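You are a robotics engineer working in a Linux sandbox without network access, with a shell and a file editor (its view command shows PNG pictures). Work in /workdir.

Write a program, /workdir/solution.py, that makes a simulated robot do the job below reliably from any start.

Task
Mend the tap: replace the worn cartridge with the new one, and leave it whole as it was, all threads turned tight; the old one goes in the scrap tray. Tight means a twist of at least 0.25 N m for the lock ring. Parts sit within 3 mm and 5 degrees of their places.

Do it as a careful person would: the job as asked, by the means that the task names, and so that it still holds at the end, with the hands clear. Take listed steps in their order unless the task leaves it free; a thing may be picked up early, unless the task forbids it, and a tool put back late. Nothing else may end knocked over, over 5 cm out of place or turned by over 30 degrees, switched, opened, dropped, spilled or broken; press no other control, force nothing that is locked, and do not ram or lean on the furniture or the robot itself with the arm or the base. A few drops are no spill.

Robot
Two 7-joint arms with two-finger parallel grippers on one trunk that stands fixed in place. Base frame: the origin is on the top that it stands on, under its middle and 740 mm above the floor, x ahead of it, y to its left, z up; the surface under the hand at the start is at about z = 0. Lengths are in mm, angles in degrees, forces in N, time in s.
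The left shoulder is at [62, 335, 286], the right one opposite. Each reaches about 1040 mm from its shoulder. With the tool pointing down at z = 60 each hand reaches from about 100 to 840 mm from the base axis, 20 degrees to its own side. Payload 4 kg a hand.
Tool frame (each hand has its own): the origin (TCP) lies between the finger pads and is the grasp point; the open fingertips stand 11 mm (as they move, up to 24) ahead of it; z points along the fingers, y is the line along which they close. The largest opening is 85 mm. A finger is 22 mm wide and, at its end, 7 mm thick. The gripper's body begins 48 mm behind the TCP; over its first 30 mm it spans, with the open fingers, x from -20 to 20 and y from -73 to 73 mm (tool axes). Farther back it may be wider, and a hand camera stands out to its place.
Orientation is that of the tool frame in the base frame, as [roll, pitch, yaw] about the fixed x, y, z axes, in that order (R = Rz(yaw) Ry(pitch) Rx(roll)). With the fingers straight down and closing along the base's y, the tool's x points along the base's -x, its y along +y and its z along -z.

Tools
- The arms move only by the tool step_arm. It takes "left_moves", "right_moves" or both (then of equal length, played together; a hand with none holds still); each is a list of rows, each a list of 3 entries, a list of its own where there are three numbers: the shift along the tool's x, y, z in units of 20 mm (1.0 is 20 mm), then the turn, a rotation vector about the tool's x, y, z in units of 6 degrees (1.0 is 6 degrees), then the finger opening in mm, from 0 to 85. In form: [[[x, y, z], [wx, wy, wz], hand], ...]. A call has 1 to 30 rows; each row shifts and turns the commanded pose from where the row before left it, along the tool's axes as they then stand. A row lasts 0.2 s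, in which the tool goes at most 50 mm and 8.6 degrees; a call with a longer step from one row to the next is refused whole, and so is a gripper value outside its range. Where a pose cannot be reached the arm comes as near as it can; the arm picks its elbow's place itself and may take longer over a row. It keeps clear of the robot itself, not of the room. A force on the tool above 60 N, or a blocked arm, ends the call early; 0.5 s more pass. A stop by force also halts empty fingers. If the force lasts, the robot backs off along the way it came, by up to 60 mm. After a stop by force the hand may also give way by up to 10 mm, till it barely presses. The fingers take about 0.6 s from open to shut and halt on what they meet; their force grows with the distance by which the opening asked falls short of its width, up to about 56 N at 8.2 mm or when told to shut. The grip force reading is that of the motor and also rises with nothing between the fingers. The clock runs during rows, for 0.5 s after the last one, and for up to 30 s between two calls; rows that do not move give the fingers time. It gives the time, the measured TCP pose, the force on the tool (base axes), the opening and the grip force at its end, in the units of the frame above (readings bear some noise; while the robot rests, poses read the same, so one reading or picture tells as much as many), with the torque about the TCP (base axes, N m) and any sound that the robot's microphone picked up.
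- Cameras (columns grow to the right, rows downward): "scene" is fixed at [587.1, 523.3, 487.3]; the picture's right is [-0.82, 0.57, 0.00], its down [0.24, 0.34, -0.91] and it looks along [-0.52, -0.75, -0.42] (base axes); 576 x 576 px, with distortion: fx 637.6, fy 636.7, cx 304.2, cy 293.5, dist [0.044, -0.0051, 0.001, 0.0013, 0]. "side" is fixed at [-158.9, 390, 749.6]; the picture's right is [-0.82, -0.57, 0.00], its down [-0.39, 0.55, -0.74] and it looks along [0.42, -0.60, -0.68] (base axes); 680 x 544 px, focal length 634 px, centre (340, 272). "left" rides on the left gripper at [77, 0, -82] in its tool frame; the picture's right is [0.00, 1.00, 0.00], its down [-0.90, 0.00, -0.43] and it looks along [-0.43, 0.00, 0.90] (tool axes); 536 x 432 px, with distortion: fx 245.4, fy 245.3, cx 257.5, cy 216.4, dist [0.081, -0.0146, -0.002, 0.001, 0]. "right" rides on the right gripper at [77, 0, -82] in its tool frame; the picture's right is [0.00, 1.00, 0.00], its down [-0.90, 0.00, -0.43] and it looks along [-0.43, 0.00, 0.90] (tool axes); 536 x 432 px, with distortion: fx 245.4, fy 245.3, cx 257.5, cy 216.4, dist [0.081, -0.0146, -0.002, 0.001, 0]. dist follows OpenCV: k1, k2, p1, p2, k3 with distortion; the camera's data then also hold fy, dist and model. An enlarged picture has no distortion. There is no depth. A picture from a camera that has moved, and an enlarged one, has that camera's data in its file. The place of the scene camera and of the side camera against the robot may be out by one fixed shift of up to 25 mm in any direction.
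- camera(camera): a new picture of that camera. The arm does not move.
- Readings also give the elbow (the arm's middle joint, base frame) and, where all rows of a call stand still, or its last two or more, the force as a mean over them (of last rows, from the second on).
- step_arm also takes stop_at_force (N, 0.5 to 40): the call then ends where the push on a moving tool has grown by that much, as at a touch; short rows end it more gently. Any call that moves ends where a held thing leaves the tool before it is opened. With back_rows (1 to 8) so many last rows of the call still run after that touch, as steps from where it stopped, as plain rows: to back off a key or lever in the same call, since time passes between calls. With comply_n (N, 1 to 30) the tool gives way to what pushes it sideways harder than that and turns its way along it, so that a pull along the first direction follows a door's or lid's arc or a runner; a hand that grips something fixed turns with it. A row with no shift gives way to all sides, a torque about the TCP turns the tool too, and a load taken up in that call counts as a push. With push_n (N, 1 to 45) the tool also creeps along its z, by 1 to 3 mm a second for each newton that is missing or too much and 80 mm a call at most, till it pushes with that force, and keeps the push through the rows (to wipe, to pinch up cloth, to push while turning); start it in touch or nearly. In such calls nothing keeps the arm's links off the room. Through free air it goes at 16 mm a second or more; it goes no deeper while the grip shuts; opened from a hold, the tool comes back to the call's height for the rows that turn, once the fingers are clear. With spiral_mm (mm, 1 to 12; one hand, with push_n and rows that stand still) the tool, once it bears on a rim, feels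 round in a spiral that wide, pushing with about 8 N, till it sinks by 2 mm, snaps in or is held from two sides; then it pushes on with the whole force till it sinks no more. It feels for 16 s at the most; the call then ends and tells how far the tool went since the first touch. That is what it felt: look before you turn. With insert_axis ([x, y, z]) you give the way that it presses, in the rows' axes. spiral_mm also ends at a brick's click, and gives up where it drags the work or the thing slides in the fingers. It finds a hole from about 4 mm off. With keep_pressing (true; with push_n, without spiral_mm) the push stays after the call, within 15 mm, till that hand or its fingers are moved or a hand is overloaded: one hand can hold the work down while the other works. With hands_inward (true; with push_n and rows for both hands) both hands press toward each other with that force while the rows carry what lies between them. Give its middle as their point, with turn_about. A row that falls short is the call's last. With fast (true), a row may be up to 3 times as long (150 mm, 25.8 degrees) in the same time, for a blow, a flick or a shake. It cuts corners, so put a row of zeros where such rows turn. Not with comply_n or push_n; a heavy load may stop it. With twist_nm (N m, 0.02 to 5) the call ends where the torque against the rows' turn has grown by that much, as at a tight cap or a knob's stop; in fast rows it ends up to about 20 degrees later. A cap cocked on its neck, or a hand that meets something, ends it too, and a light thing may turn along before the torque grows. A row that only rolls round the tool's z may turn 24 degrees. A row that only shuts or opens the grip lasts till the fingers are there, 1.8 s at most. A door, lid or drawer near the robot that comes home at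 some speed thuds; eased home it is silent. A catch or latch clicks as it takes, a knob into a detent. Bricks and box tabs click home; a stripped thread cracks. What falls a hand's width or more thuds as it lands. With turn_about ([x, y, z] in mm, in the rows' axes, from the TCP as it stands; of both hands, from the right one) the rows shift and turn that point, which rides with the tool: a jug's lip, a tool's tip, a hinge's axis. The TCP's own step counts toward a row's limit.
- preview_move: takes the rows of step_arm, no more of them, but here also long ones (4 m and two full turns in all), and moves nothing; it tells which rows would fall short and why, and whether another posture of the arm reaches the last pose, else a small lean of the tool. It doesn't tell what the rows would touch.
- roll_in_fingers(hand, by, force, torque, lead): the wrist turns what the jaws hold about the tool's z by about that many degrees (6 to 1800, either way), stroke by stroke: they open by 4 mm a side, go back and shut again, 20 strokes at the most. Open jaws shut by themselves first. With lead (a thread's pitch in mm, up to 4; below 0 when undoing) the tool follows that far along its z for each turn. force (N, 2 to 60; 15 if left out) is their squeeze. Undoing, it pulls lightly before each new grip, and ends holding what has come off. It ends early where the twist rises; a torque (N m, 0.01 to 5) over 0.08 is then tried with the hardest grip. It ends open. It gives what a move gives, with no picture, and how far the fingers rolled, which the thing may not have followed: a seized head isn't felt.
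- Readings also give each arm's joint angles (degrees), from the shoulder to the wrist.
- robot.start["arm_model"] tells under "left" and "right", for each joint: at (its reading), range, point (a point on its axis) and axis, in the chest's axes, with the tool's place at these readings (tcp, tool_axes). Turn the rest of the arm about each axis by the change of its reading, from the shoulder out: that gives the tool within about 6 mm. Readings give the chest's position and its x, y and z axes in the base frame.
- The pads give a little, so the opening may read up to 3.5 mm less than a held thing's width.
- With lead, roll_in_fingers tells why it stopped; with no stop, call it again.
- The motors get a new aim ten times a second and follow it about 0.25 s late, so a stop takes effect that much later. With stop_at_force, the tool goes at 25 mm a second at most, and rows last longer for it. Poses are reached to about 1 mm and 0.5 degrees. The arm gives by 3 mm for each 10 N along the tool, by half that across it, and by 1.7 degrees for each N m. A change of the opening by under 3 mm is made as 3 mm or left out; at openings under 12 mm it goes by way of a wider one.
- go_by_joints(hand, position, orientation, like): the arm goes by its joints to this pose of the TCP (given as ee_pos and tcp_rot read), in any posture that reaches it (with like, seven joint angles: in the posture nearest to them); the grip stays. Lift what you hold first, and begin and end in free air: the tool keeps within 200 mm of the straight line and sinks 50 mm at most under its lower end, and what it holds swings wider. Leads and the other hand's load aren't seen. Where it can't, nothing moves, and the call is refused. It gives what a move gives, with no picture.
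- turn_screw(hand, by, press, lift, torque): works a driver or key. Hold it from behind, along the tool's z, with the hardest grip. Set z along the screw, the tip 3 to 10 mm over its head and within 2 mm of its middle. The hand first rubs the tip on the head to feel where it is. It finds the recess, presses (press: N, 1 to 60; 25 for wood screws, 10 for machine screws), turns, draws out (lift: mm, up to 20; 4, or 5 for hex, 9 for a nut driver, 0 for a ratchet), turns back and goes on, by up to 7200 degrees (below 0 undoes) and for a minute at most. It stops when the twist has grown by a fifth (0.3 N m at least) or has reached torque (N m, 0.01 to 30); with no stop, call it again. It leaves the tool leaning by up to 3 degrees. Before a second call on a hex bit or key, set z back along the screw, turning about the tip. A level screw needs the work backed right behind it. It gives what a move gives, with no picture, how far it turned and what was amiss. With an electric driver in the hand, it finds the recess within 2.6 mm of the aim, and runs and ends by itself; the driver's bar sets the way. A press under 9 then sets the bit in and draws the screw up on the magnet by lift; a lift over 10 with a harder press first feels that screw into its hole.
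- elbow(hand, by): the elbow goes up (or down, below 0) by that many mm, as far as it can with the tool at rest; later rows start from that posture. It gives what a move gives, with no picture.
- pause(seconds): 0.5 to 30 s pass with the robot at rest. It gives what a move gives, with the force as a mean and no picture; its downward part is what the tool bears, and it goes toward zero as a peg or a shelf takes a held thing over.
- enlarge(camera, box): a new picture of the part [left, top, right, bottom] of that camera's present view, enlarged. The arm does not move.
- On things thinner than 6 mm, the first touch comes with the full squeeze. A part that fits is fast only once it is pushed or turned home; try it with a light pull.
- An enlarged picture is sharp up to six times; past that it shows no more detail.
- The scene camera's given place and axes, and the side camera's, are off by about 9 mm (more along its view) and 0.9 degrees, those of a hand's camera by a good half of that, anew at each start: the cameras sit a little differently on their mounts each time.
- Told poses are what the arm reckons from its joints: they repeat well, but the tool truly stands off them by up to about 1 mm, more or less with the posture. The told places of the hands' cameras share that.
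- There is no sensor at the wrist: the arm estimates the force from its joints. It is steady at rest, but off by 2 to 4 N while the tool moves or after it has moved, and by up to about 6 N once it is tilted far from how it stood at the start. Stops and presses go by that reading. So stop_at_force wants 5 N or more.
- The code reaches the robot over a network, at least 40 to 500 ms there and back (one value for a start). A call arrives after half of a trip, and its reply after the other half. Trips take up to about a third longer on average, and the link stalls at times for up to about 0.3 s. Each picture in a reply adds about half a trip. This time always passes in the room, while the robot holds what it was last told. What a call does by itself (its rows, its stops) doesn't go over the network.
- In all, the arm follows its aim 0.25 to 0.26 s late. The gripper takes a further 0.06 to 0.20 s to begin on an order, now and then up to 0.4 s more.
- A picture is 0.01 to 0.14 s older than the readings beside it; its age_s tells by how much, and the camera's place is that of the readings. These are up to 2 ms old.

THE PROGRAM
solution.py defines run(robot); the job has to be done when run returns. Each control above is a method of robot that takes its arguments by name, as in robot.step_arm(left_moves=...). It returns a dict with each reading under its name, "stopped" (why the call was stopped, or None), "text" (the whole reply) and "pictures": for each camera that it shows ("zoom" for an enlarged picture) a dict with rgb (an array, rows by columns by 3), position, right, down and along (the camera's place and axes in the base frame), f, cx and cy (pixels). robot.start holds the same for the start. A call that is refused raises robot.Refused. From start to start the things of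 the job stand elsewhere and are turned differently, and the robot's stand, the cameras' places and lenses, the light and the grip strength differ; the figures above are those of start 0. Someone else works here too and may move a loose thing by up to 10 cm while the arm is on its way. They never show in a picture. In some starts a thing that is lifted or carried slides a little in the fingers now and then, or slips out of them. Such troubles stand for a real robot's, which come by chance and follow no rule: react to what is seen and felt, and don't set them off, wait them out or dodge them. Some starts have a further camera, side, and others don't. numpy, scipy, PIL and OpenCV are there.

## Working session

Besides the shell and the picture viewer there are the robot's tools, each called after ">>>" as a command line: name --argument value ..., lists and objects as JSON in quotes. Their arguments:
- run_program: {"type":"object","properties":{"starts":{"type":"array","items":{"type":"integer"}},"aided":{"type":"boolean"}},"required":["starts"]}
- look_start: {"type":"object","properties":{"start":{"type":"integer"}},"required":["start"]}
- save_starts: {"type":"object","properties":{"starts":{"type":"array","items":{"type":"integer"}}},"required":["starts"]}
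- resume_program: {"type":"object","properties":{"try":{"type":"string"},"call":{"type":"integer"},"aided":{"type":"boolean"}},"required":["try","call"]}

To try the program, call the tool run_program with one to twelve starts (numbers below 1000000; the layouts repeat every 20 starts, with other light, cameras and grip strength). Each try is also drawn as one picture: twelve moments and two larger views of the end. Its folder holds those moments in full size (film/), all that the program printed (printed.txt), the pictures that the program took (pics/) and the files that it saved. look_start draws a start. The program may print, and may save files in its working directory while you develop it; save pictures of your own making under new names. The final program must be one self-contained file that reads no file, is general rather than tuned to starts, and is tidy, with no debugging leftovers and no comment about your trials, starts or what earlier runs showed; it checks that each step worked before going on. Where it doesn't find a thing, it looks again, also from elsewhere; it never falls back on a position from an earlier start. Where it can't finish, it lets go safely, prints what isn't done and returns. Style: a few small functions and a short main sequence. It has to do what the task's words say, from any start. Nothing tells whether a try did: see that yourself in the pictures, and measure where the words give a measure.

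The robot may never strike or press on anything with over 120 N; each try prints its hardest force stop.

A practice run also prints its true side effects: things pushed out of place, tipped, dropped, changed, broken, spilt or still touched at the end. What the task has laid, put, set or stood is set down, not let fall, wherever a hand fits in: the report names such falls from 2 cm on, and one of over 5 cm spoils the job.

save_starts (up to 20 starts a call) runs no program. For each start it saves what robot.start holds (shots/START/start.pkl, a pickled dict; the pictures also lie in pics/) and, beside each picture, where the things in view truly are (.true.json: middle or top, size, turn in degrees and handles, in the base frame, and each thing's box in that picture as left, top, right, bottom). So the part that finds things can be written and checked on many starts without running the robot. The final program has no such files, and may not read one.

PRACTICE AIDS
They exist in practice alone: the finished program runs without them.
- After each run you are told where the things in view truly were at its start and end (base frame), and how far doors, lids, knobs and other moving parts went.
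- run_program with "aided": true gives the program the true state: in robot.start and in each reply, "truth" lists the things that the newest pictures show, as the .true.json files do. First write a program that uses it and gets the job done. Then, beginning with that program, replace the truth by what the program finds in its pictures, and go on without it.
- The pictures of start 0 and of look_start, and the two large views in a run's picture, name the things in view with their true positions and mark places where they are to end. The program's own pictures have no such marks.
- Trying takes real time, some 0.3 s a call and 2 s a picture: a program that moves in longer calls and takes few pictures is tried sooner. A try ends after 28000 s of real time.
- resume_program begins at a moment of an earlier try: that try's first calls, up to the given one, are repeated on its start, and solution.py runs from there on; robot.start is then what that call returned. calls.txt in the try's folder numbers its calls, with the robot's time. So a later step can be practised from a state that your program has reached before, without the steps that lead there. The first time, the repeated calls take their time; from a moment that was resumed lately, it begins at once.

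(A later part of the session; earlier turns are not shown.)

View /workdir/v/t.png

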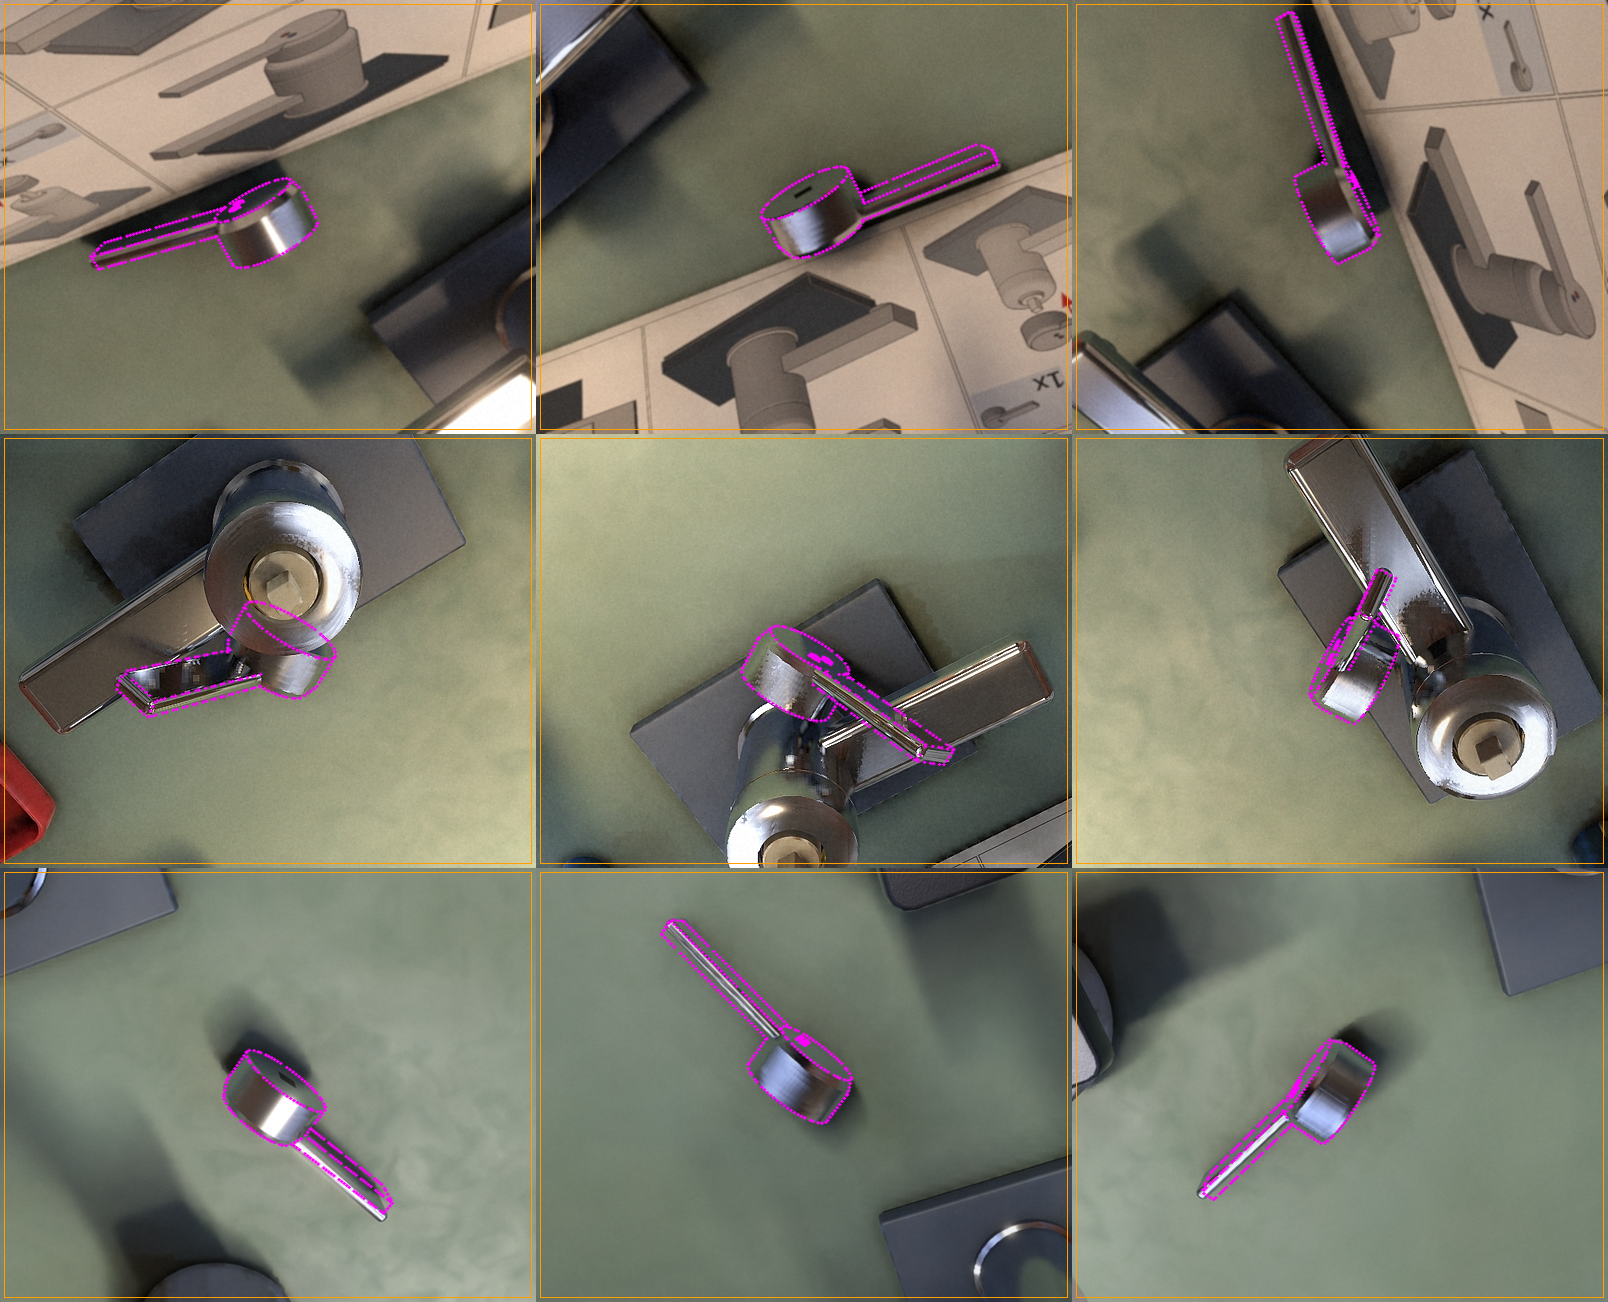

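```bash
cd /workdir; ls dev dev/src; cat dev/build.sh; wc -l dev/src/*; cat dev/src/10_head.py dev/src/12_shapes.py dev/src/15_things.py
```

```text
dev:
base_solution.py
brief.sh
build.sh
build_truth.sh
bundle.py
exp1.py
fake.py
kin.py
lib0.py
mk.sh
old
src
sub.py
tail_drop.py
tail_log.py
tail_truth.py
tile.py
vis.py

dev/src:
10_head.py
12_shapes.py
15_things.py
20_arm.py
30_view.py
35_room.py
40_eyes.py
50_job.py
# usage: build.sh [log [extra files]]
cd /workdir; cat dev/src/[1-5]*.py > solution.py
if [ "$1" = log ]; then shift; cat dev/tail_log.py "$@" >> solution.py; fi
python3 -m py_compile solution.py && wc -l solution.py
  101 dev/src/10_head.py
   82 dev/src/12_shapes.py
  101 dev/src/15_things.py
  218 dev/src/20_arm.py
  214 dev/src/30_view.py
  186 dev/src/35_room.py
  188 dev/src/40_eyes.py
  347 dev/src/50_job.py
 1437 total
"""Mends a mixer tap: takes it apart, scraps the worn cartridge and rebuilds it round the new one.

The right hand does the work and finds everything with its own camera. The left hand holds
the tap down when a pull would lift it. Lengths are in mm, angles in degrees, forces in N.
"""
import itertools
from contextlib import suppress
from copy import copy
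from dataclasses import dataclass, replace

import cv2
import numpy as np
from scipy.spatial.transform import Rotation as Rot

UP = np.array([0.0, 0.0, 1.0])


class Trouble(Exception):
    """A step that could not be done."""


class Dropped(Exception):
    """The part in the hand has slipped out."""


def wrap(angle):
    return (angle + 180.0) % 360.0 - 180.0


def heading(angle):
    return np.array([np.cos(np.radians(angle)), np.sin(np.radians(angle))])


def bearing(v):
    return float(np.degrees(np.arctan2(v[1], v[0])))


def at(xy, z):
    return np.array([xy[0], xy[1], z], float)


def spin(yaw):
    return Rot.from_euler("z", yaw, degrees=True)


@dataclass(frozen=True)
class Pose:
    """A frame: of a tool, of a camera or of a thing, whose origin is the middle of its foot."""
    p: np.ndarray
    rot: Rot

    def __mul__(self, other):
        return Pose(self.p + self.rot.apply(other.p), self.rot * other.rot)

    def inverse(self):
        return Pose(-self.rot.inv().apply(self.p), self.rot.inv())

    def apply(self, points):
        return self.p + self.rot.apply(points)

    def raised(self, by):
        return Pose(self.p + by * UP, self.rot)

    def level(self, z):
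        return Pose(at(self.p, z), self.rot)

    def backed(self, by):
        return Pose(self.apply(-by * UP), self.rot)

    def off(self, other):
        """How far two poses are apart, a degree counting as a millimetre."""
        return max(np.linalg.norm(self.p - other.p), np.degrees((self.rot.inv() * other.rot).magnitude()))

    @property
    def yaw(self):
        return bearing(self.rot.apply([1, 0, 0]))


def standing(xy, yaw=0.0, z=0.0):
    return Pose(at(xy, z), spin(yaw))


def tilt_of(rot):
    return np.degrees(np.arccos(np.clip(rot.apply(UP)[2], -1, 1)))


def levelled(pose):
    """A measured pose that is all but upright, or all but on the table, made exactly so."""
    return pose if tilt_of(pose.rot) > 7 else standing(pose.p, pose.yaw, pose.p[2] * (pose.p[2] > 8))


def downward(yaw, lean=0.0, sideways=0.0):
    """Fingers down and the camera on the side `yaw`, to which the wrist leans by `lean`."""
    return spin(yaw) * Rot.from_euler("xy", [180 + sideways, lean], degrees=True)


def yaw_and_tilt(rot):
    back = -rot.apply(UP)
    axis = np.cross(UP, back)
    tilt = axis / max(np.linalg.norm(axis), 1e-9) * np.arccos(np.clip(back[2], -1, 1))
    return bearing((Rot.from_rotvec(-tilt) * rot).apply([1, 0, 0])), tilt


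# ---------------------------------------------------------------- shapes

class Solid:
    """A closed profile of (out, up) points swept round a rectangle, or round a point for a turned part.

    `half` gives the rectangle's half sides, `slope` its rise along x, `step` the spacing of edge points.
    """

    def __init__(self, profile, colour=None, half=(0, 0), middle=(0, 0), slope=0.0, step=2.0):
        profile = np.array(profile, float)
        self.colour, self.half, self.slope = colour, np.array(half), slope
        self.origin, self.axes = at(middle, profile[:, 1].min() - 1), np.eye(3)
        profile[:, 1] -= self.origin[2]
        width, height = profile.max(axis=0)
        section = np.zeros((int(4 * height) + 8, int(4 * width) + 8), np.uint8)
        cv2.fillPoly(section, [np.rint(4 * profile).astype(np.int32)], 1)
        self.section = cv2.erode(section, np.ones((3, 3))) > 0
        self.edges = self.edge_points(profile, step)
        size = self.half + width
        trial = self.placed(np.random.default_rng(0).uniform([*-size, 0], [*size, height], (600, 3)))
        self.flesh = trial[self.holds(trial)][:40 if colour else 0]

    def placed(self, points):
        return self.origin + points + self.slope * points[..., :1] * UP

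    def moved(self, pose):
        other = copy(self)
        other.origin, other.axes = pose.apply(self.origin), pose.rot.as_matrix() @ self.axes
        other.flesh, other.edges = pose.apply(self.flesh), self.edges @ pose.rot.as_matrix().T
        other.edges[:, 0] += pose.p
        return other

    def holds(self, points):
        x, y, z = np.moveaxis((points - self.origin) @ self.axes, -1, 0)
        out = np.hypot(np.maximum(np.abs(x) - self.half[0], 0), np.maximum(np.abs(y) - self.half[1], 0))
        rows, columns = self.section.shape
        return self.section[np.clip(4 * (z - self.slope * x) + 0.5, 0, rows - 1).astype(int),
                            np.minimum(4 * out + 0.5, columns - 1).astype(int)]

    def edge_points(self, profile, step):
        """Points on the edges of its faces: place, direction and the normals of the two faces that meet there."""
        n = 13 if profile[:, 0].max() > 2 else 3
        angles = np.concatenate([np.linspace(a, a + 90, n) for a in range(0, 360, 90)])
        corners = np.repeat([[1, 1], [-1, 1], [-1, -1], [1, -1]], n, axis=0) * self.half
        flat = corners + profile[:, None, :1] * heading(angles).T
        grid = self.placed(np.dstack([flat, np.repeat(profile[:, 1:], 4 * n, axis=1)]))
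        run = np.roll(profile, -1, axis=0) - profile
        outward = heading((angles + np.r_[angles[1:], 360]) / 2).T
        normals = np.dstack([run[:, None, 1:] * outward, np.repeat(-run[:, :1], 4 * n, axis=1)])
        normals[..., 0] -= self.slope * normals[..., 2]
        normals /= np.linalg.norm(normals, axis=-1, keepdims=True)
        edges = np.vstack([np.stack([grid, np.roll(grid, -1, way) - grid, normals, np.roll(normals, 1, 1 - way)], 2)
                           [profile[:, 0] > 0] for way in (1, 0)]).reshape(-1, 4, 3)
        length = np.linalg.norm(edges[:, 1], axis=1)
        ends = np.cumsum(length)
        marks = np.arange(step / 2, ends[-1], step)
        i = np.searchsorted(ends, marks)
        points = edges[i]
        points[:, 1] /= length[i, None]
        points[:, 0] += points[:, 1] * (marks - ends[i] + length[i])[:, None]
        return points


def outline(shape, eye, most=2000):
    """The edge points of some solids that show from `eye`, each with the normal of the plane through edge and eye."""
    edges = np.vstack([solid.edges for solid in shape])
    facing = np.einsum("ij,ikj->ik", eye - edges[:, 0], edges[:, 2:]) > 0
    sharp = np.einsum("ij,ij->i", edges[:, 2], edges[:, 3]) < 0.85
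    edges = edges[(facing[:, 0] != facing[:, 1]) | (sharp & facing[:, 0])]
    rays = (eye - edges[:, 0]) / np.linalg.norm(eye - edges[:, 0], axis=1, keepdims=True)
    normals = np.cross(edges[:, 1], rays)
    ends = np.cumsum(np.linalg.norm(normals, axis=1))
    even = np.searchsorted(ends, np.linspace(0.01, ends[-1] - 0.01, min(most, int(ends[-1]))))
    way = edges[even, :1] + rays[even, None] * np.r_[0.8, 1.6, 3, 5, 8:40:4, 40:160:10][:, None]
    shown = even[~np.any([solid.holds(way).any(axis=1) for solid in shape], axis=0)]
    return edges[shown, 0], normals[shown]


def post(radius, bottom, top):
    return [(0, bottom), (radius, bottom), (radius, top), (0, top)]


# ---------------------------------------------------------------- the things

def turned(roll=0.0, pitch=0.0, step=15):
    return tuple(Rot.from_euler("xyz", [roll, pitch, yaw], degrees=True) for yaw in range(0, 360, step))


@dataclass(frozen=True, eq=False)
class Thing:
    """Its origin is the middle of its foot; its x axis points to the spout, the handle or the rib.

    `blocks` enclose it; each is x, y, half length, half width, rounding, bottom, top.
    `shape` is what it looks like, `rests` are the ways in which it can lie, `waist` is the height of its middle
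    and `extent` is how far from there a picture has to reach.
    """
    name: str
    blocks: tuple
    shape: tuple = ()
    rests: tuple = turned()
    waist: float = 15.0
    extent: float = 90.0

    def middle(self, pose):
        return pose.apply(self.waist * UP)

    def resting(self, xy, rot):
        """Its pose on the table with its middle over a point."""
        lowest = min(rot.apply(solid.edges[:, 0])[:, 2].min() for solid in self.shape)
        return Pose(at(xy - rot.apply(self.waist * UP)[:2], -lowest if tilt_of(rot) > 1 else 0), rot)


@dataclass(frozen=True, eq=False)
class Part(Thing):
    width: float = 0.0      # between the fingers
    tips: float = 0.0       # height of the fingertips over its foot when it is held
    seat: float = 0.0       # height of its foot in the tap
    front: float = 0.0      # direction of its x axis in the tap
    turns: tuple = ()       # sides on which the camera may be when it is held
    spans: tuple = ()       # where to grip it when it has toppled: height, slope of the closing line, width
    recovers: float = 50.0  # tilt from which it drops back on its foot


def cartridge(name, colour):
    return Part(name, ((0, 0, 0, 0, 20, 0, 21), (0, 0, 0, 0, 20, 21, 42), (0, 0, 0, 0, 12, 42, 71)),
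                (Solid([(0, 1), (17.35, 1), (17.5, 40.2), (16.7, 41), (0, 41)], colour),
                 Solid([(0, 41), (12, 41), (12, 54.2), (11.2, 55), (0, 55)]),
                 Solid(post(0.8, 55, 70.7), half=(3.65, 3.65), step=1),
                 Solid(post(0.6, 4, 39), half=(1.5, 2.6), middle=(17.9, 0), step=0.7)),
                turned() + turned(0, 90), waist=30, extent=55, width=10, tips=56.5, seat=70, front=-90,
                turns=(0, 90, 270, 180), spans=((24, 0, 36), (36, 90, 70), (36, -90, 70)), recovers=12)


ANY_AXIS = tuple(rot for tilt in range(0, 181, 15) for rot in turned(0, tilt, int(16 / (heading(tilt)[1] + 0.01))))
ANY_SIDE = tuple(range(0, 360, 30))
ROUND_RESTS = turned(step=360) + turned(180, step=360) + turned(90)
TRUNK = Thing("trunk", ((0, 0, 0, 0, 57, 0, 50), (-22, 0, 92, 24, 10, 0, 118),
                        (60, 330, 0, 0, 52, 0, 330), (60, -330, 0, 0, 52, 0, 330),
                        *((-0.27 * (z - 110), 0, 0, 0, 24, z - 25, z + 25) for z in range(135, 800, 50))))
TAP = Thing("tap", ((5, 0, 77, 54, 0, 0, 18), (0, 0, 0, 0, 30, 0, 110), (64, 0, 64, 17, 0, 45, 92)),
            (Solid([(0, 0), (1.5, 0), (1.5, 16.5), (0.01, 18), (0, 18)], "grey", (75.5, 52.5), (5, 0), step=4),
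             Solid([(0, 18), (31, 18), (31, 20.7), (28, 21.7), (28, 97.8), (22, 99.3), (22, 110.6), (18.7, 110.6),
                    (18.7, 70), (0, 70)]),
             Solid(post(1, 62, 79.5), half=(47.5, 14.3), middle=(73.5, 0), slope=0.21, step=4)), turned(step=12))
TRAY = Thing("scrap tray", ((0, 0, 55, 55, 0, 0, 30),),
             (Solid([(0, 0), (10, 0), (10, 29), (7, 29), (7, 4), (0, 4)], "red", (45, 40), step=4),), turned()[:12])
LEAFLET = Thing("leaflet", tuple((0.28 * z, 0, 97 - 0.28 * z, 211, 0, z, z + 22) for z in range(0, 264, 22)),
                (Solid(post(1, 130, 134), "grey", (75, 209.5), (-20.5, 0), slope=1.73, step=12),),
                tuple(spin(yaw) for yaw in range(-42, 43, 6)))
LEVER = Part("lever", ((0, 0, 0, 0, 24, 0, 27), *((x, 0, 0, 0, 14, 15, 38) for x in (35, 57, 79))),
             (Solid([(0, 1), (24, 1), (24, 18), (21, 25.2), (0, 25.2)], "grey"),
              Solid(post(1, 22, 29.7), "grey", (36, 8.55), (53.7, 0), slope=0.13),
              *(Solid(post(2.65, 24.5, 25.8), middle=(9, y), step=1) for y in (4, -4))),
             turned() + turned(180, -8), waist=12, width=48, tips=2.0, seat=125,
             turns=(180, 0, 150, 210, 30, 330), spans=((11, 0, 48), (13, 90, 25), (13, -90, 25)), recovers=63)
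DOME = Part("dome", ((0, 0, 0, 0, 28, 0, 24),),
            (Solid([(26, -0.9), (28, -0.9), (28, 12), (27.3, 20.2), (24.8, 22.3), (21, 23.7), (13.9, 24.3),
                    (13.9, 19.3), (26, 18.3)], "grey"),),
            ROUND_RESTS, waist=12, extent=55, width=56, tips=3.0, seat=98, turns=ANY_SIDE, spans=((10, 0, 56),))
RING = Part("lock ring", ((0, 0, 0, 0, 25, 0, 15),),
            (Solid([(22, -0.5), (25.15, -0.5), (25.15, 13.6), (24.5, 15), (13.3, 15), (13.3, 11), (22, 11)], "brass"),),
            ROUND_RESTS, waist=7, extent=55, width=50, tips=2.0, seat=100, turns=ANY_SIDE, spans=((7, 0, 50),))
NEW, WORN = cartridge("new cartridge", "blue"), cartridge("worn cartridge", "tan")


def gaps(balls, thing, pose):
    """How far each ball (x, y, z, radius) is from a thing."""
    b = np.array(thing.blocks, float)[:, None, :]
    local = pose.inverse().apply(balls[:, :3])
    flat = np.linalg.norm(np.maximum(np.abs(local[:, :2] - b[..., :2]) - b[..., 2:4], 0), axis=-1) - b[..., 4]
    high = np.maximum(b[..., 5] - local[:, 2], local[:, 2] - b[..., 6])
    return np.hypot(np.maximum(flat, 0), np.maximum(high, 0)).min(axis=0) - balls[:, 3]


def part_balls(part, pose):
    b = np.array(part.blocks, float)
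    return np.c_[pose.apply(np.c_[b[:, :2], b[:, 5:].mean(axis=1)]), np.hypot(b[:, 4], (b[:, 6] - b[:, 5]) / 2)]


def apart(balls, others):
    return (np.linalg.norm(balls[:, None, :3] - others[:, :3], axis=-1) - balls[:, 3:] - others[:, 3]).min()
```

```bash
cd /workdir; cat dev/src/20_arm.py dev/src/30_view.py
```

```text
# ---------------------------------------------------------------- the arms

UPPER_ARM, FOREARM, HAND_LENGTH = 421.0, 314.5, 309.5


def tip_ahead(opening):
    """How far the fingertips stand ahead of the TCP."""
    return np.sqrt(57.0 ** 2 - (opening / 2 - 6) ** 2) - 33.0


def fingertips(point, rot, opening):
    """The tool's pose that has the lowest corner of the fingertips level with a point."""
    corner = 11 * abs(rot.apply([1, 0, 0])[2])
    return Pose(point + corner * UP, rot).backed(tip_ahead(opening))


def hand_balls(pose, opening):
    """The hand as balls: rows of x, y, z, radius."""
    w, tip = opening / 2, tip_ahead(opening)
    side = [(x, w + 4, tip - z, 6) for x in (-6, 6) for z in (6, 16)]
    side += [(0, w + 11, tip - 36, 16), (0, w / 2 + 32, tip - 56, 20), (0, w / 4 + 42, -62, 21), (52, 25, -150, 27)]
    middle = [(0, 0, -70, 30), (0, 0, -100, 42), (0, 0, -135, 47), (0, 0, -175, 49), (0, 0, -220, 50),
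              (0, 0, -265, 52), (0, 0, -310, 58), (81, 0, -92, 22), (55, 0, -108, 16)]
    balls = np.array(side + [(x, -y, z, r) for x, y, z, r in side] + middle, float)
    return np.c_[pose.apply(balls[:, :3]), balls[:, 3]]


def over_table(balls):
    """The height over the table of all but the fingertips."""
    return (balls[:, 2] - balls[:, 3])[balls[:, 3] > 6].min()


@dataclass(frozen=True)
class Grip:
    """A way to hold a part: the tool's pose in the part's frame, and the width between the fingers.

    `direct` says that the part can be built into the tap with this grip.
    """
    part: Part
    tool: Pose
    width: float
    direct: bool = False

    @property
    def opening(self):
        return min(self.width + 24.0, 85.0)


class Link:
    """The robot, its newest reading and the sounds heard since they were last asked for."""

    def __init__(self, robot):
        self.robot, self.reading, self.sounds = robot, robot.start, ""

    def call(self, name, **arguments):
        self.reading = getattr(self.robot, name)(**arguments)
        self.sounds += " " + str(self.reading.get("heard", ""))
        return self.reading

    def heard(self, sound):
        sounds, self.sounds = self.sounds, ""
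        return sound in sounds


class Arm:
    """One arm, moved in the base frame. `grip` is how it holds a part, or None; `other` is the other arm."""

    def __init__(self, link, side):
        self.link, self.side = link, side
        self.sign = 1 if side == "right" else -1
        self.shoulder = np.array([60.0, -330.0 * self.sign, 286.0])
        self.opening, self.grip, self.other = 85.0, None, None

    def read(self, name):
        return np.array(self.link.reading[f"{self.side}_{name}"], float)

    @property
    def pose(self):
        return Pose(self.read("ee_pos"), Rot.from_euler("xyz", self.read("tcp_rot"), degrees=True))

    @property
    def z(self):
        return self.read("ee_pos")[2]

    @property
    def lift(self):
        """The upward force on the tool."""
        return self.read("wrist_force")[2]

    def balls(self, pose):
        if self.grip is None:
            return hand_balls(pose, self.opening)
        return np.r_[hand_balls(pose, self.grip.width), part_balls(self.grip.part, pose * self.grip.tool.inverse())]

    def body(self):
        """The whole arm as balls, as it stands."""
        joints = [self.shoulder, self.read("elbow"), self.pose.backed(HAND_LENGTH).p]
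        links = np.vstack([np.linspace(a, b, 8) for a, b in zip(joints, joints[1:])])
        return np.r_[hand_balls(self.pose, self.read("opening")), np.c_[links, np.full(len(links), 55)]]

    def apart(self, balls):
        """How far some balls are from the other arm."""
        return apart(balls, self.other.body())

    def outward(self, pose):
        return bearing(pose.backed(HAND_LENGTH).p - self.shoulder)

    def posture(self, pose, twist=160):
        """Joint angles with the elbow up, or None where the pose is not comfortably in reach."""
        wrist = pose.backed(HAND_LENGTH).p - self.shoulder
        d = np.linalg.norm(wrist)
        if not 253 < d < 715 or np.hypot(*wrist[:2]) < 90 or abs(bearing(wrist)) > 150:
            return None
        bend = np.degrees(np.arccos((d * d - UPPER_ARM ** 2 - FOREARM ** 2) / (2 * UPPER_ARM * FOREARM)))
        rise = np.degrees(np.arccos(wrist[2] / d) - np.arcsin(FOREARM * np.sin(np.radians(bend)) / d))
        forearm = Rot.from_euler("ZY", [bearing(wrist), rise + bend], degrees=True)
        m = (forearm.inv() * pose.rot * spin(180)).as_matrix()
        swivel = (bearing(m[:2, 2]) + 90) % 180 - 90
        nod = np.degrees(np.arctan2(m[:2, 2] @ heading(swivel), m[2, 2]))
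        both = np.degrees(np.arctan2(m[1, 0] - m[0, 1], m[0, 0] + m[1, 1]))
        if abs(nod) > 110 or abs(both) > twist:
            return None
        s = self.sign
        return [s * bearing(wrist), rise, 0.0, bend, -s * swivel, nod, -s * wrap(both - swivel)]

    def line(self, start, end, step=40.0):
        """Poses on the straight way between two poses, turning the way round that the wrist allows."""
        (yaw0, tilt0), (yaw1, tilt1) = yaw_and_tilt(start.rot), yaw_and_tilt(end.rot)
        turn = wrap(yaw1 - yaw0)
        if abs(turn) > 15 or np.hypot(*(end.p - start.p)[:2]) > 150:
            out0, out1 = self.outward(start), self.outward(end)
            twist = self.sign * self.read("joint angles")[6]
            turn = wrap(out1 - out0) + wrap(yaw1 - out1) - (twist + wrap(yaw0 - out0 - twist))
        angle = np.hypot(turn, np.degrees(np.linalg.norm(tilt1 - tilt0)))
        n = int(np.ceil(max(np.linalg.norm(end.p - start.p) / step, angle / 6.5, 1)))
        return [Pose(start.p + t * (end.p - start.p),
                     Rot.from_rotvec(tilt0 + t * (tilt1 - tilt0)) * downward(yaw0 + t * turn))
                for t in np.linspace(0, 1, n + 1)]

    def row(self, shift=(0, 0, 0), turn=(0, 0, 0)):
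        return [[float(v) / 20 for v in shift], [float(v) / 6 for v in turn], 0.0 if self.grip else float(self.opening)]

    def check_grip(self):
        if self.grip and self.read("opening") < self.grip.width - 6:
            part, self.grip = self.grip.part, None
            raise Dropped(f"the {part.name} slipped out of the fingers")

    def play(self, rows, **options):
        """Runs rows; gives the reason if they were stopped."""
        for i in range(0, len(rows), 30):
            stopped = self.link.call("step_arm", **{f"{self.side}_moves": rows[i:i + 30]}, **options)["stopped"]
            self.check_grip()
            if stopped:
                return stopped
        return None

    def move(self, pose, step=40.0, **options):
        """Goes straight to a pose; tells whether nothing stopped it."""
        for _ in range(3):
            way = self.line(self.pose, pose, step)
            steps = [a.inverse() * b for a, b in zip(way, way[1:])]
            stopped = self.play([self.row(s.p, s.rot.as_rotvec(degrees=True)) for s in steps], **options)
            if not stopped or "left the tool" not in stopped:
                break
        return not stopped

    def settle(self, pose, within=0.6):
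        for _ in range(4):
            if self.pose.off(pose) > within:
                self.move(pose, 10)

    def nudge(self, up):
        """Shifts the commanded pose up or down, which keeps whatever force the arm already exerts."""
        self.play([self.row(self.pose.rot.inv().apply(up * UP))])

    def touch(self, z, force=6.0):
        """Sinks until something is felt; False if it reached z untouched."""
        return not self.move(self.pose.level(z), 3, stop_at_force=force)

    def jaws(self, opening):
        self.grip, self.opening = None, opening
        self.play([self.row()])

    def clasp(self, grip):
        """Shuts the fingers; tells whether they hold something of the right width."""
        self.jaws(0)
        if abs(self.read("opening") - grip.width) < 3.5:
            self.grip = grip
        else:
            self.jaws(grip.opening)
        return self.grip is not None

    def reach(self, pose):
        """Moves through free air; tells whether the arm got there."""
        if self.pose.off(pose) > 1.5 and not self.move(pose):
            raise Trouble("the hand met something on its way")
        return self.pose.off(pose) < 5

    def swing(self, pose):
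        """Goes by the joints, in free air, into the posture with the elbow up; False if it is refused."""
        like = self.posture(pose, 180)
        if like is None:
            return False
        try:
            self.link.call("go_by_joints", hand=self.side, position=pose.p.tolist(), like=[float(v) for v in like],
                           orientation=pose.rot.as_euler("xyz", degrees=True).tolist())
        except self.link.robot.Refused:
            return False
        self.check_grip()
        return True

    def square(self):
        """Brings the elbow back over the hand, from where turns of the wrist make it wander."""
        if abs(self.read("joint angles")[2]) > 20:
            self.swing(self.pose.raised(20))
        return True


# ---------------------------------------------------------------- fitting shapes to pictures

COLOURS = ("table", "grey", "blue", "red", "tan", "brass")


def twist(six):
    return Pose(six[:3], Rot.from_rotvec(six[3:], degrees=True))


def camera_pose(shot):
    axes = np.array([shot["right"], shot["down"], shot["along"]], float).T
    return Pose(np.array(shot["position"], float), Rot.from_matrix(axes))


def colour_layers(tint):
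    """A mask for each of COLOURS, from how far the tint is redder and bluer than the table's."""
    red, blue = tint
    pink = red + 0.55 * blue
    return np.array([(abs(pink) < 0.06) & (abs(blue - 0.05) < 0.18), pink > 0.06, blue - red > 0.35,
                     (red > 0.45) & (blue > -0.08), (red > 0.14) & (abs(blue + 0.17) < 0.13), blue < -0.3])


def framed(layers):
    return np.pad(layers, ((0, 0), (1, 1), (1, 1)))


def paint_of(shape):
    """Points inside a shape and the colours that they show."""
    return (np.vstack([solid.flesh for solid in shape]),
            np.array([COLOURS.index(solid.colour) for solid in shape for _ in solid.flesh]))


class View:
    """An enlarged picture, the pose of the camera that took it, and what the hand (given as balls) leaves in sight."""

    def __init__(self, shot, mount, table, hand):
        self.camera = camera_pose(shot) * mount
        self.f, self.centre = shot["f"], np.float32([shot["cx"], shot["cy"]]) - 0.5
        light = cv2.GaussianBlur(np.log(np.asarray(shot["rgb"], np.float32) + 25), (0, 0), 1.0)
        dx, dy = (cv2.Sobel(light, -1, *axis) for axis in ((1, 0), (0, 1)))
        self.grain = np.dstack([(dx * dx - dy * dy).sum(axis=2), (2 * dx * dy).sum(axis=2)])
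        self.contrast = np.linalg.norm(self.grain, axis=2) ** 0.5
        self.faint = max(3 * np.percentile(self.contrast, 30), 0.08)
        self.tint = framed([light[..., 0] - light[..., 1], light[..., 2] - light[..., 1]])
        self.sight = np.zeros_like(self.tint[:1], bool)
        self.sight[0, 5:-5, 5:-5] = True
        self.hide(hand)
        self.sort_colours(table)

    def hide(self, balls):
        sight = np.uint8(self.sight[0])
        for seen, radius in zip(self.camera.inverse().apply(balls[:, :3]), balls[:, 3]):
            if seen[2] > 1.5 * radius:
                cv2.circle(sight, self.pixels(seen).astype(int).tolist(), int(1.1 * self.f * radius / seen[2]), 0, -1)
        self.sight = sight[None] > 0

    def sort_colours(self, table):
        self.colours = colour_layers(self.tint - table[:, None, None]) & self.sight

    def pixels(self, seen):
        """Pixels of points that are given in the camera's frame."""
        return self.centre + self.f * seen[..., :2] / np.maximum(seen[..., 2:], 1)

    def look_up(self, layers, which, seen):
        """The values that layers of the picture's size have at points in the camera's frame; 0 outside."""
        column, row = np.moveaxis(self.pixels(seen) + 1.5, -1, 0)
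        return layers[which, np.clip(row, 0, layers.shape[1] - 1).astype(int),
                      np.clip(column, 0, layers.shape[2] - 1).astype(int)]

    def sample(self, layers, which, points):
        return self.look_up(layers, which, self.camera.inverse().apply(points))

    def novelty(self, earlier):
        """A layer that tells how thickly edges lie that an earlier picture from the same place lacks."""
        new = self.contrast > 2 * np.maximum(cv2.dilate(earlier.contrast, np.ones((3, 3))), self.faint)
        return cv2.GaussianBlur(np.float32(framed([new]) & self.sight & earlier.sight)[0], (0, 0), self.f / 35)[None]

    def nearness(self, blur):
        """A layer for each of eight directions: how near a pixel is to an edge that runs that way."""
        angle = np.arctan2(self.grain[..., 1], self.grain[..., 0])
        dx, dy = (np.int16(1000 * self.contrast * part(angle / 2)) for part in (np.cos, np.sin))
        edges = cv2.Canny(dx, dy, 1000 * self.faint, 2000 * self.faint, L2gradient=True) > 0
        layers = []
        for direction in np.arange(8) * np.pi / 4:
            distance = cv2.distanceTransform(np.uint8(~(edges & (np.cos(angle - direction) > 0.8))), cv2.DIST_L2, 3)
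            near = np.exp(-0.5 * (np.minimum(distance, 99) / blur) ** 2)
            layers.append(near - 0.7 * cv2.blur(near, (int(10 * blur) | 1,) * 2))
        return framed(layers) * self.sight

    def scan(self, shape, poses, shifts, blur):
        """How well the picture shows a shape, to within `blur`, at each pose moved by each shift."""
        distance = np.median([np.linalg.norm(pose.p - self.camera.p) for pose in poses])
        layers = np.vstack([self.nearness(max(blur * self.f / distance, 1)), self.colours])
        flesh, paint = paint_of(shape)
        shifts, scores = self.camera.rot.inv().apply(shifts).astype(np.float32), []
        for pose in poses:
            seen = self.camera.inverse() * pose
            points, normals = outline(shape, seen.inverse().p, 140)
            across = seen.rot.apply(normals)
            which = np.r_[np.rint(np.arctan2(across[:, 1], across[:, 0]) * 8 / np.pi).astype(int) % 8, 8 + paint]
            values = self.look_up(layers, which[:, None], np.float32(seen.apply(np.r_[points, flesh]))[:, None] + shifts)
            scores.append(values[:len(points)].mean(axis=0) + 0.3 * values[len(points):].mean(axis=0))
        return np.array(scores)

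    def match(self, shape, seen, reach):
        """Looks across each edge of a shape, whose pose is given in the camera's frame, for an edge of the picture.

        Gives the points, the planes through the eye in which the edges were found, and how plain they were.
        """
        points, normals = outline(shape, seen.inverse().p)
        inside = self.look_up(self.sight, 0, seen.apply(points))
        if not inside.any():
            return np.zeros((0, 3)), np.zeros((0, 3)), np.zeros(0)
        points, across = points[inside], seen.rot.apply(normals[inside])[:, :2]
        spots = self.pixels(seen.apply(points))
        across /= np.linalg.norm(across, axis=1, keepdims=True)
        span = np.maximum(reach * self.f / seen.apply(points)[:, 2:], 1.5)
        steps = np.arange(-int(span.max()) - 2, int(span.max()) + 3)
        line = (spots[:, None] + steps[:, None] * across[:, None]).astype(np.float32)
        doubled = np.c_[across[:, 0] ** 2 - across[:, 1] ** 2, 2 * across[:, 0] * across[:, 1]]
        grain = cv2.remap(self.grain, line, None, cv2.INTER_LINEAR)
        along = np.einsum("ijk,ik->ij", grain, doubled)
        edge = np.sqrt(np.maximum(along, 0))
        before, here, after = edge[:, :-2], edge[:, 1:-1], edge[:, 2:]
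        peak = (here > before) & (here >= after) & (along > 0.75 * np.linalg.norm(grain, axis=2))[:, 1:-1]
        offset = steps[1:-1] + 0.5 * (after - before) / np.maximum(2 * here - before - after, 1e-6)
        plain = peak * (here > self.faint) * (np.abs(offset) < span) * here / (here + 2 * self.faint)
        best = np.arange(len(points)), np.argmax(plain * np.exp(-(offset / span) ** 2), axis=1)
        found = (spots + np.where(plain[best] > 0, offset[best], 0)[:, None] * across - self.centre) / self.f
        planes = np.c_[across, -np.sum(across * found, axis=1)]
        return points, planes / np.linalg.norm(planes, axis=1, keepdims=True), plain[best]

    def tally(self, shape, pose, reach):
        """Of a shape's edge points and of its coloured points: how many are confirmed, and how many are in sight."""
        seen = self.camera.inverse() * pose
        plain = self.match(shape, seen, reach)[2]
        flesh, paint = paint_of(shape)
        return (np.count_nonzero(plain), len(plain), self.look_up(self.colours, paint, seen.apply(flesh)).sum(),
                self.look_up(self.sight, 0, seen.apply(flesh)).sum())


@dataclass(frozen=True)
class Fit:
    """A pose for a shape: `share` (0 to 1) of what should show does, `weight` is the evidence in all."""
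    pose: Pose
    share: float
    weight: float


def judge(views, shape, pose, reach):
    found, edges, coloured, flesh = np.sum([view.tally(shape, pose, reach) for view in views], axis=0)
    found *= min(0.3 + 2 * coloured / (flesh + 1), 1)
    return Fit(pose, found / max(edges, 40), found - 0.4 * edges)


def refine(views, shape, pose, slack, reaches=(3, 2, 1.2, 0.8, 0.6), mount_slack=(0,) * 6):
    """Draws a shape onto the edges in the pictures; gives its pose and the correction of the camera's mount.

    The slacks say how far each may be off, along and about x, y and z of the base and of the camera.
    """
    slack, x = np.array([*slack, *mount_slack], float), np.zeros(12)

    def changed(x):
        change = twist((x * slack)[:6])
        return Pose(pose.p + change.p, change.rot * pose.rot), twist((x * slack)[6:])

    def seen(x):
        thing, mount = changed(x)
        return [(view.camera * mount).inverse() * thing for view in views]

    def misses(x):
        return np.concatenate([np.einsum("ij,ij->i", s.apply(m[0]), m[1]) for s, m in zip(seen(x), matches)])

    for reach in reaches:
        matches = [view.match(shape, s, reach) for view, s in zip(views, seen(x))]
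        miss, plain = misses(x), np.concatenate([m[2] for m in matches])
        slopes = np.transpose([(misses(x + d) - miss) * 100 if s else 0 * miss for d, s in zip(np.eye(12) / 100, slack)])
        change = np.zeros(12)
        for _ in range(6):
            weighted = slopes.T * (plain / (1 + (3 * (miss + slopes @ change) / reach) ** 2))
            change = -np.linalg.solve(weighted @ slopes + np.eye(12), weighted @ miss + x)
        x = x + change
    return changed(x)


def grid(radius, step, heights=(0,)):
    """Shifts that fill a square."""
    line = np.arange(-radius + step / 2, radius, step)
    return np.array([(x, y, z) for x in line for y in line for z in heights])


def likeliest(views, shape, poses, shifts, step, count):
    """Tries every pose with every shift; gives the best few poses, each with its best shift."""
    scores = sum(view.scan(shape, poses, shifts, 0.75 * step) for view in views)
    return [Pose(poses[i].p + shifts[scores[i].argmax()], poses[i].rot) for i in np.argsort(-scores.max(axis=1))[:count]]


def locate(views, shape, poses, shifts, step, slack, count=4):
    """Refines the likeliest poses and gives the best fit."""
    reaches = step * np.array([1.5, 1.2, 0.9, 0.6, 0.4, 0.3])
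    return max((judge(views, shape, refine(views, shape, pose, slack, reaches)[0], reaches[-1])
                for pose in likeliest(views, shape, poses, shifts, step, count)), key=lambda fit: fit.weight)


def locate_tilted(views, part, point):
    """Finds a part near a point however it is turned: first its round body, then what stands out from that."""
    body, slack = part.shape[:1], (3, 3, 3, 6, 6, 6)
    poses = [Pose(point - rot.apply(part.waist * UP), rot) for rot in ANY_AXIS]
    poses = [refine(views, body, pose, slack, (5, 4, 3, 2))[0]
             for pose in likeliest(views, body, poses, grid(40, 4, range(-16, 25, 4)), 4, 30)]
    poses = [pose * standing((0, 0), yaw) for pose in poses for yaw in range(0, 360, 8 if part.shape[1:] else 360)]
    return locate(views, part.shape, poses, grid(1, 2), 3, slack, 20)
```

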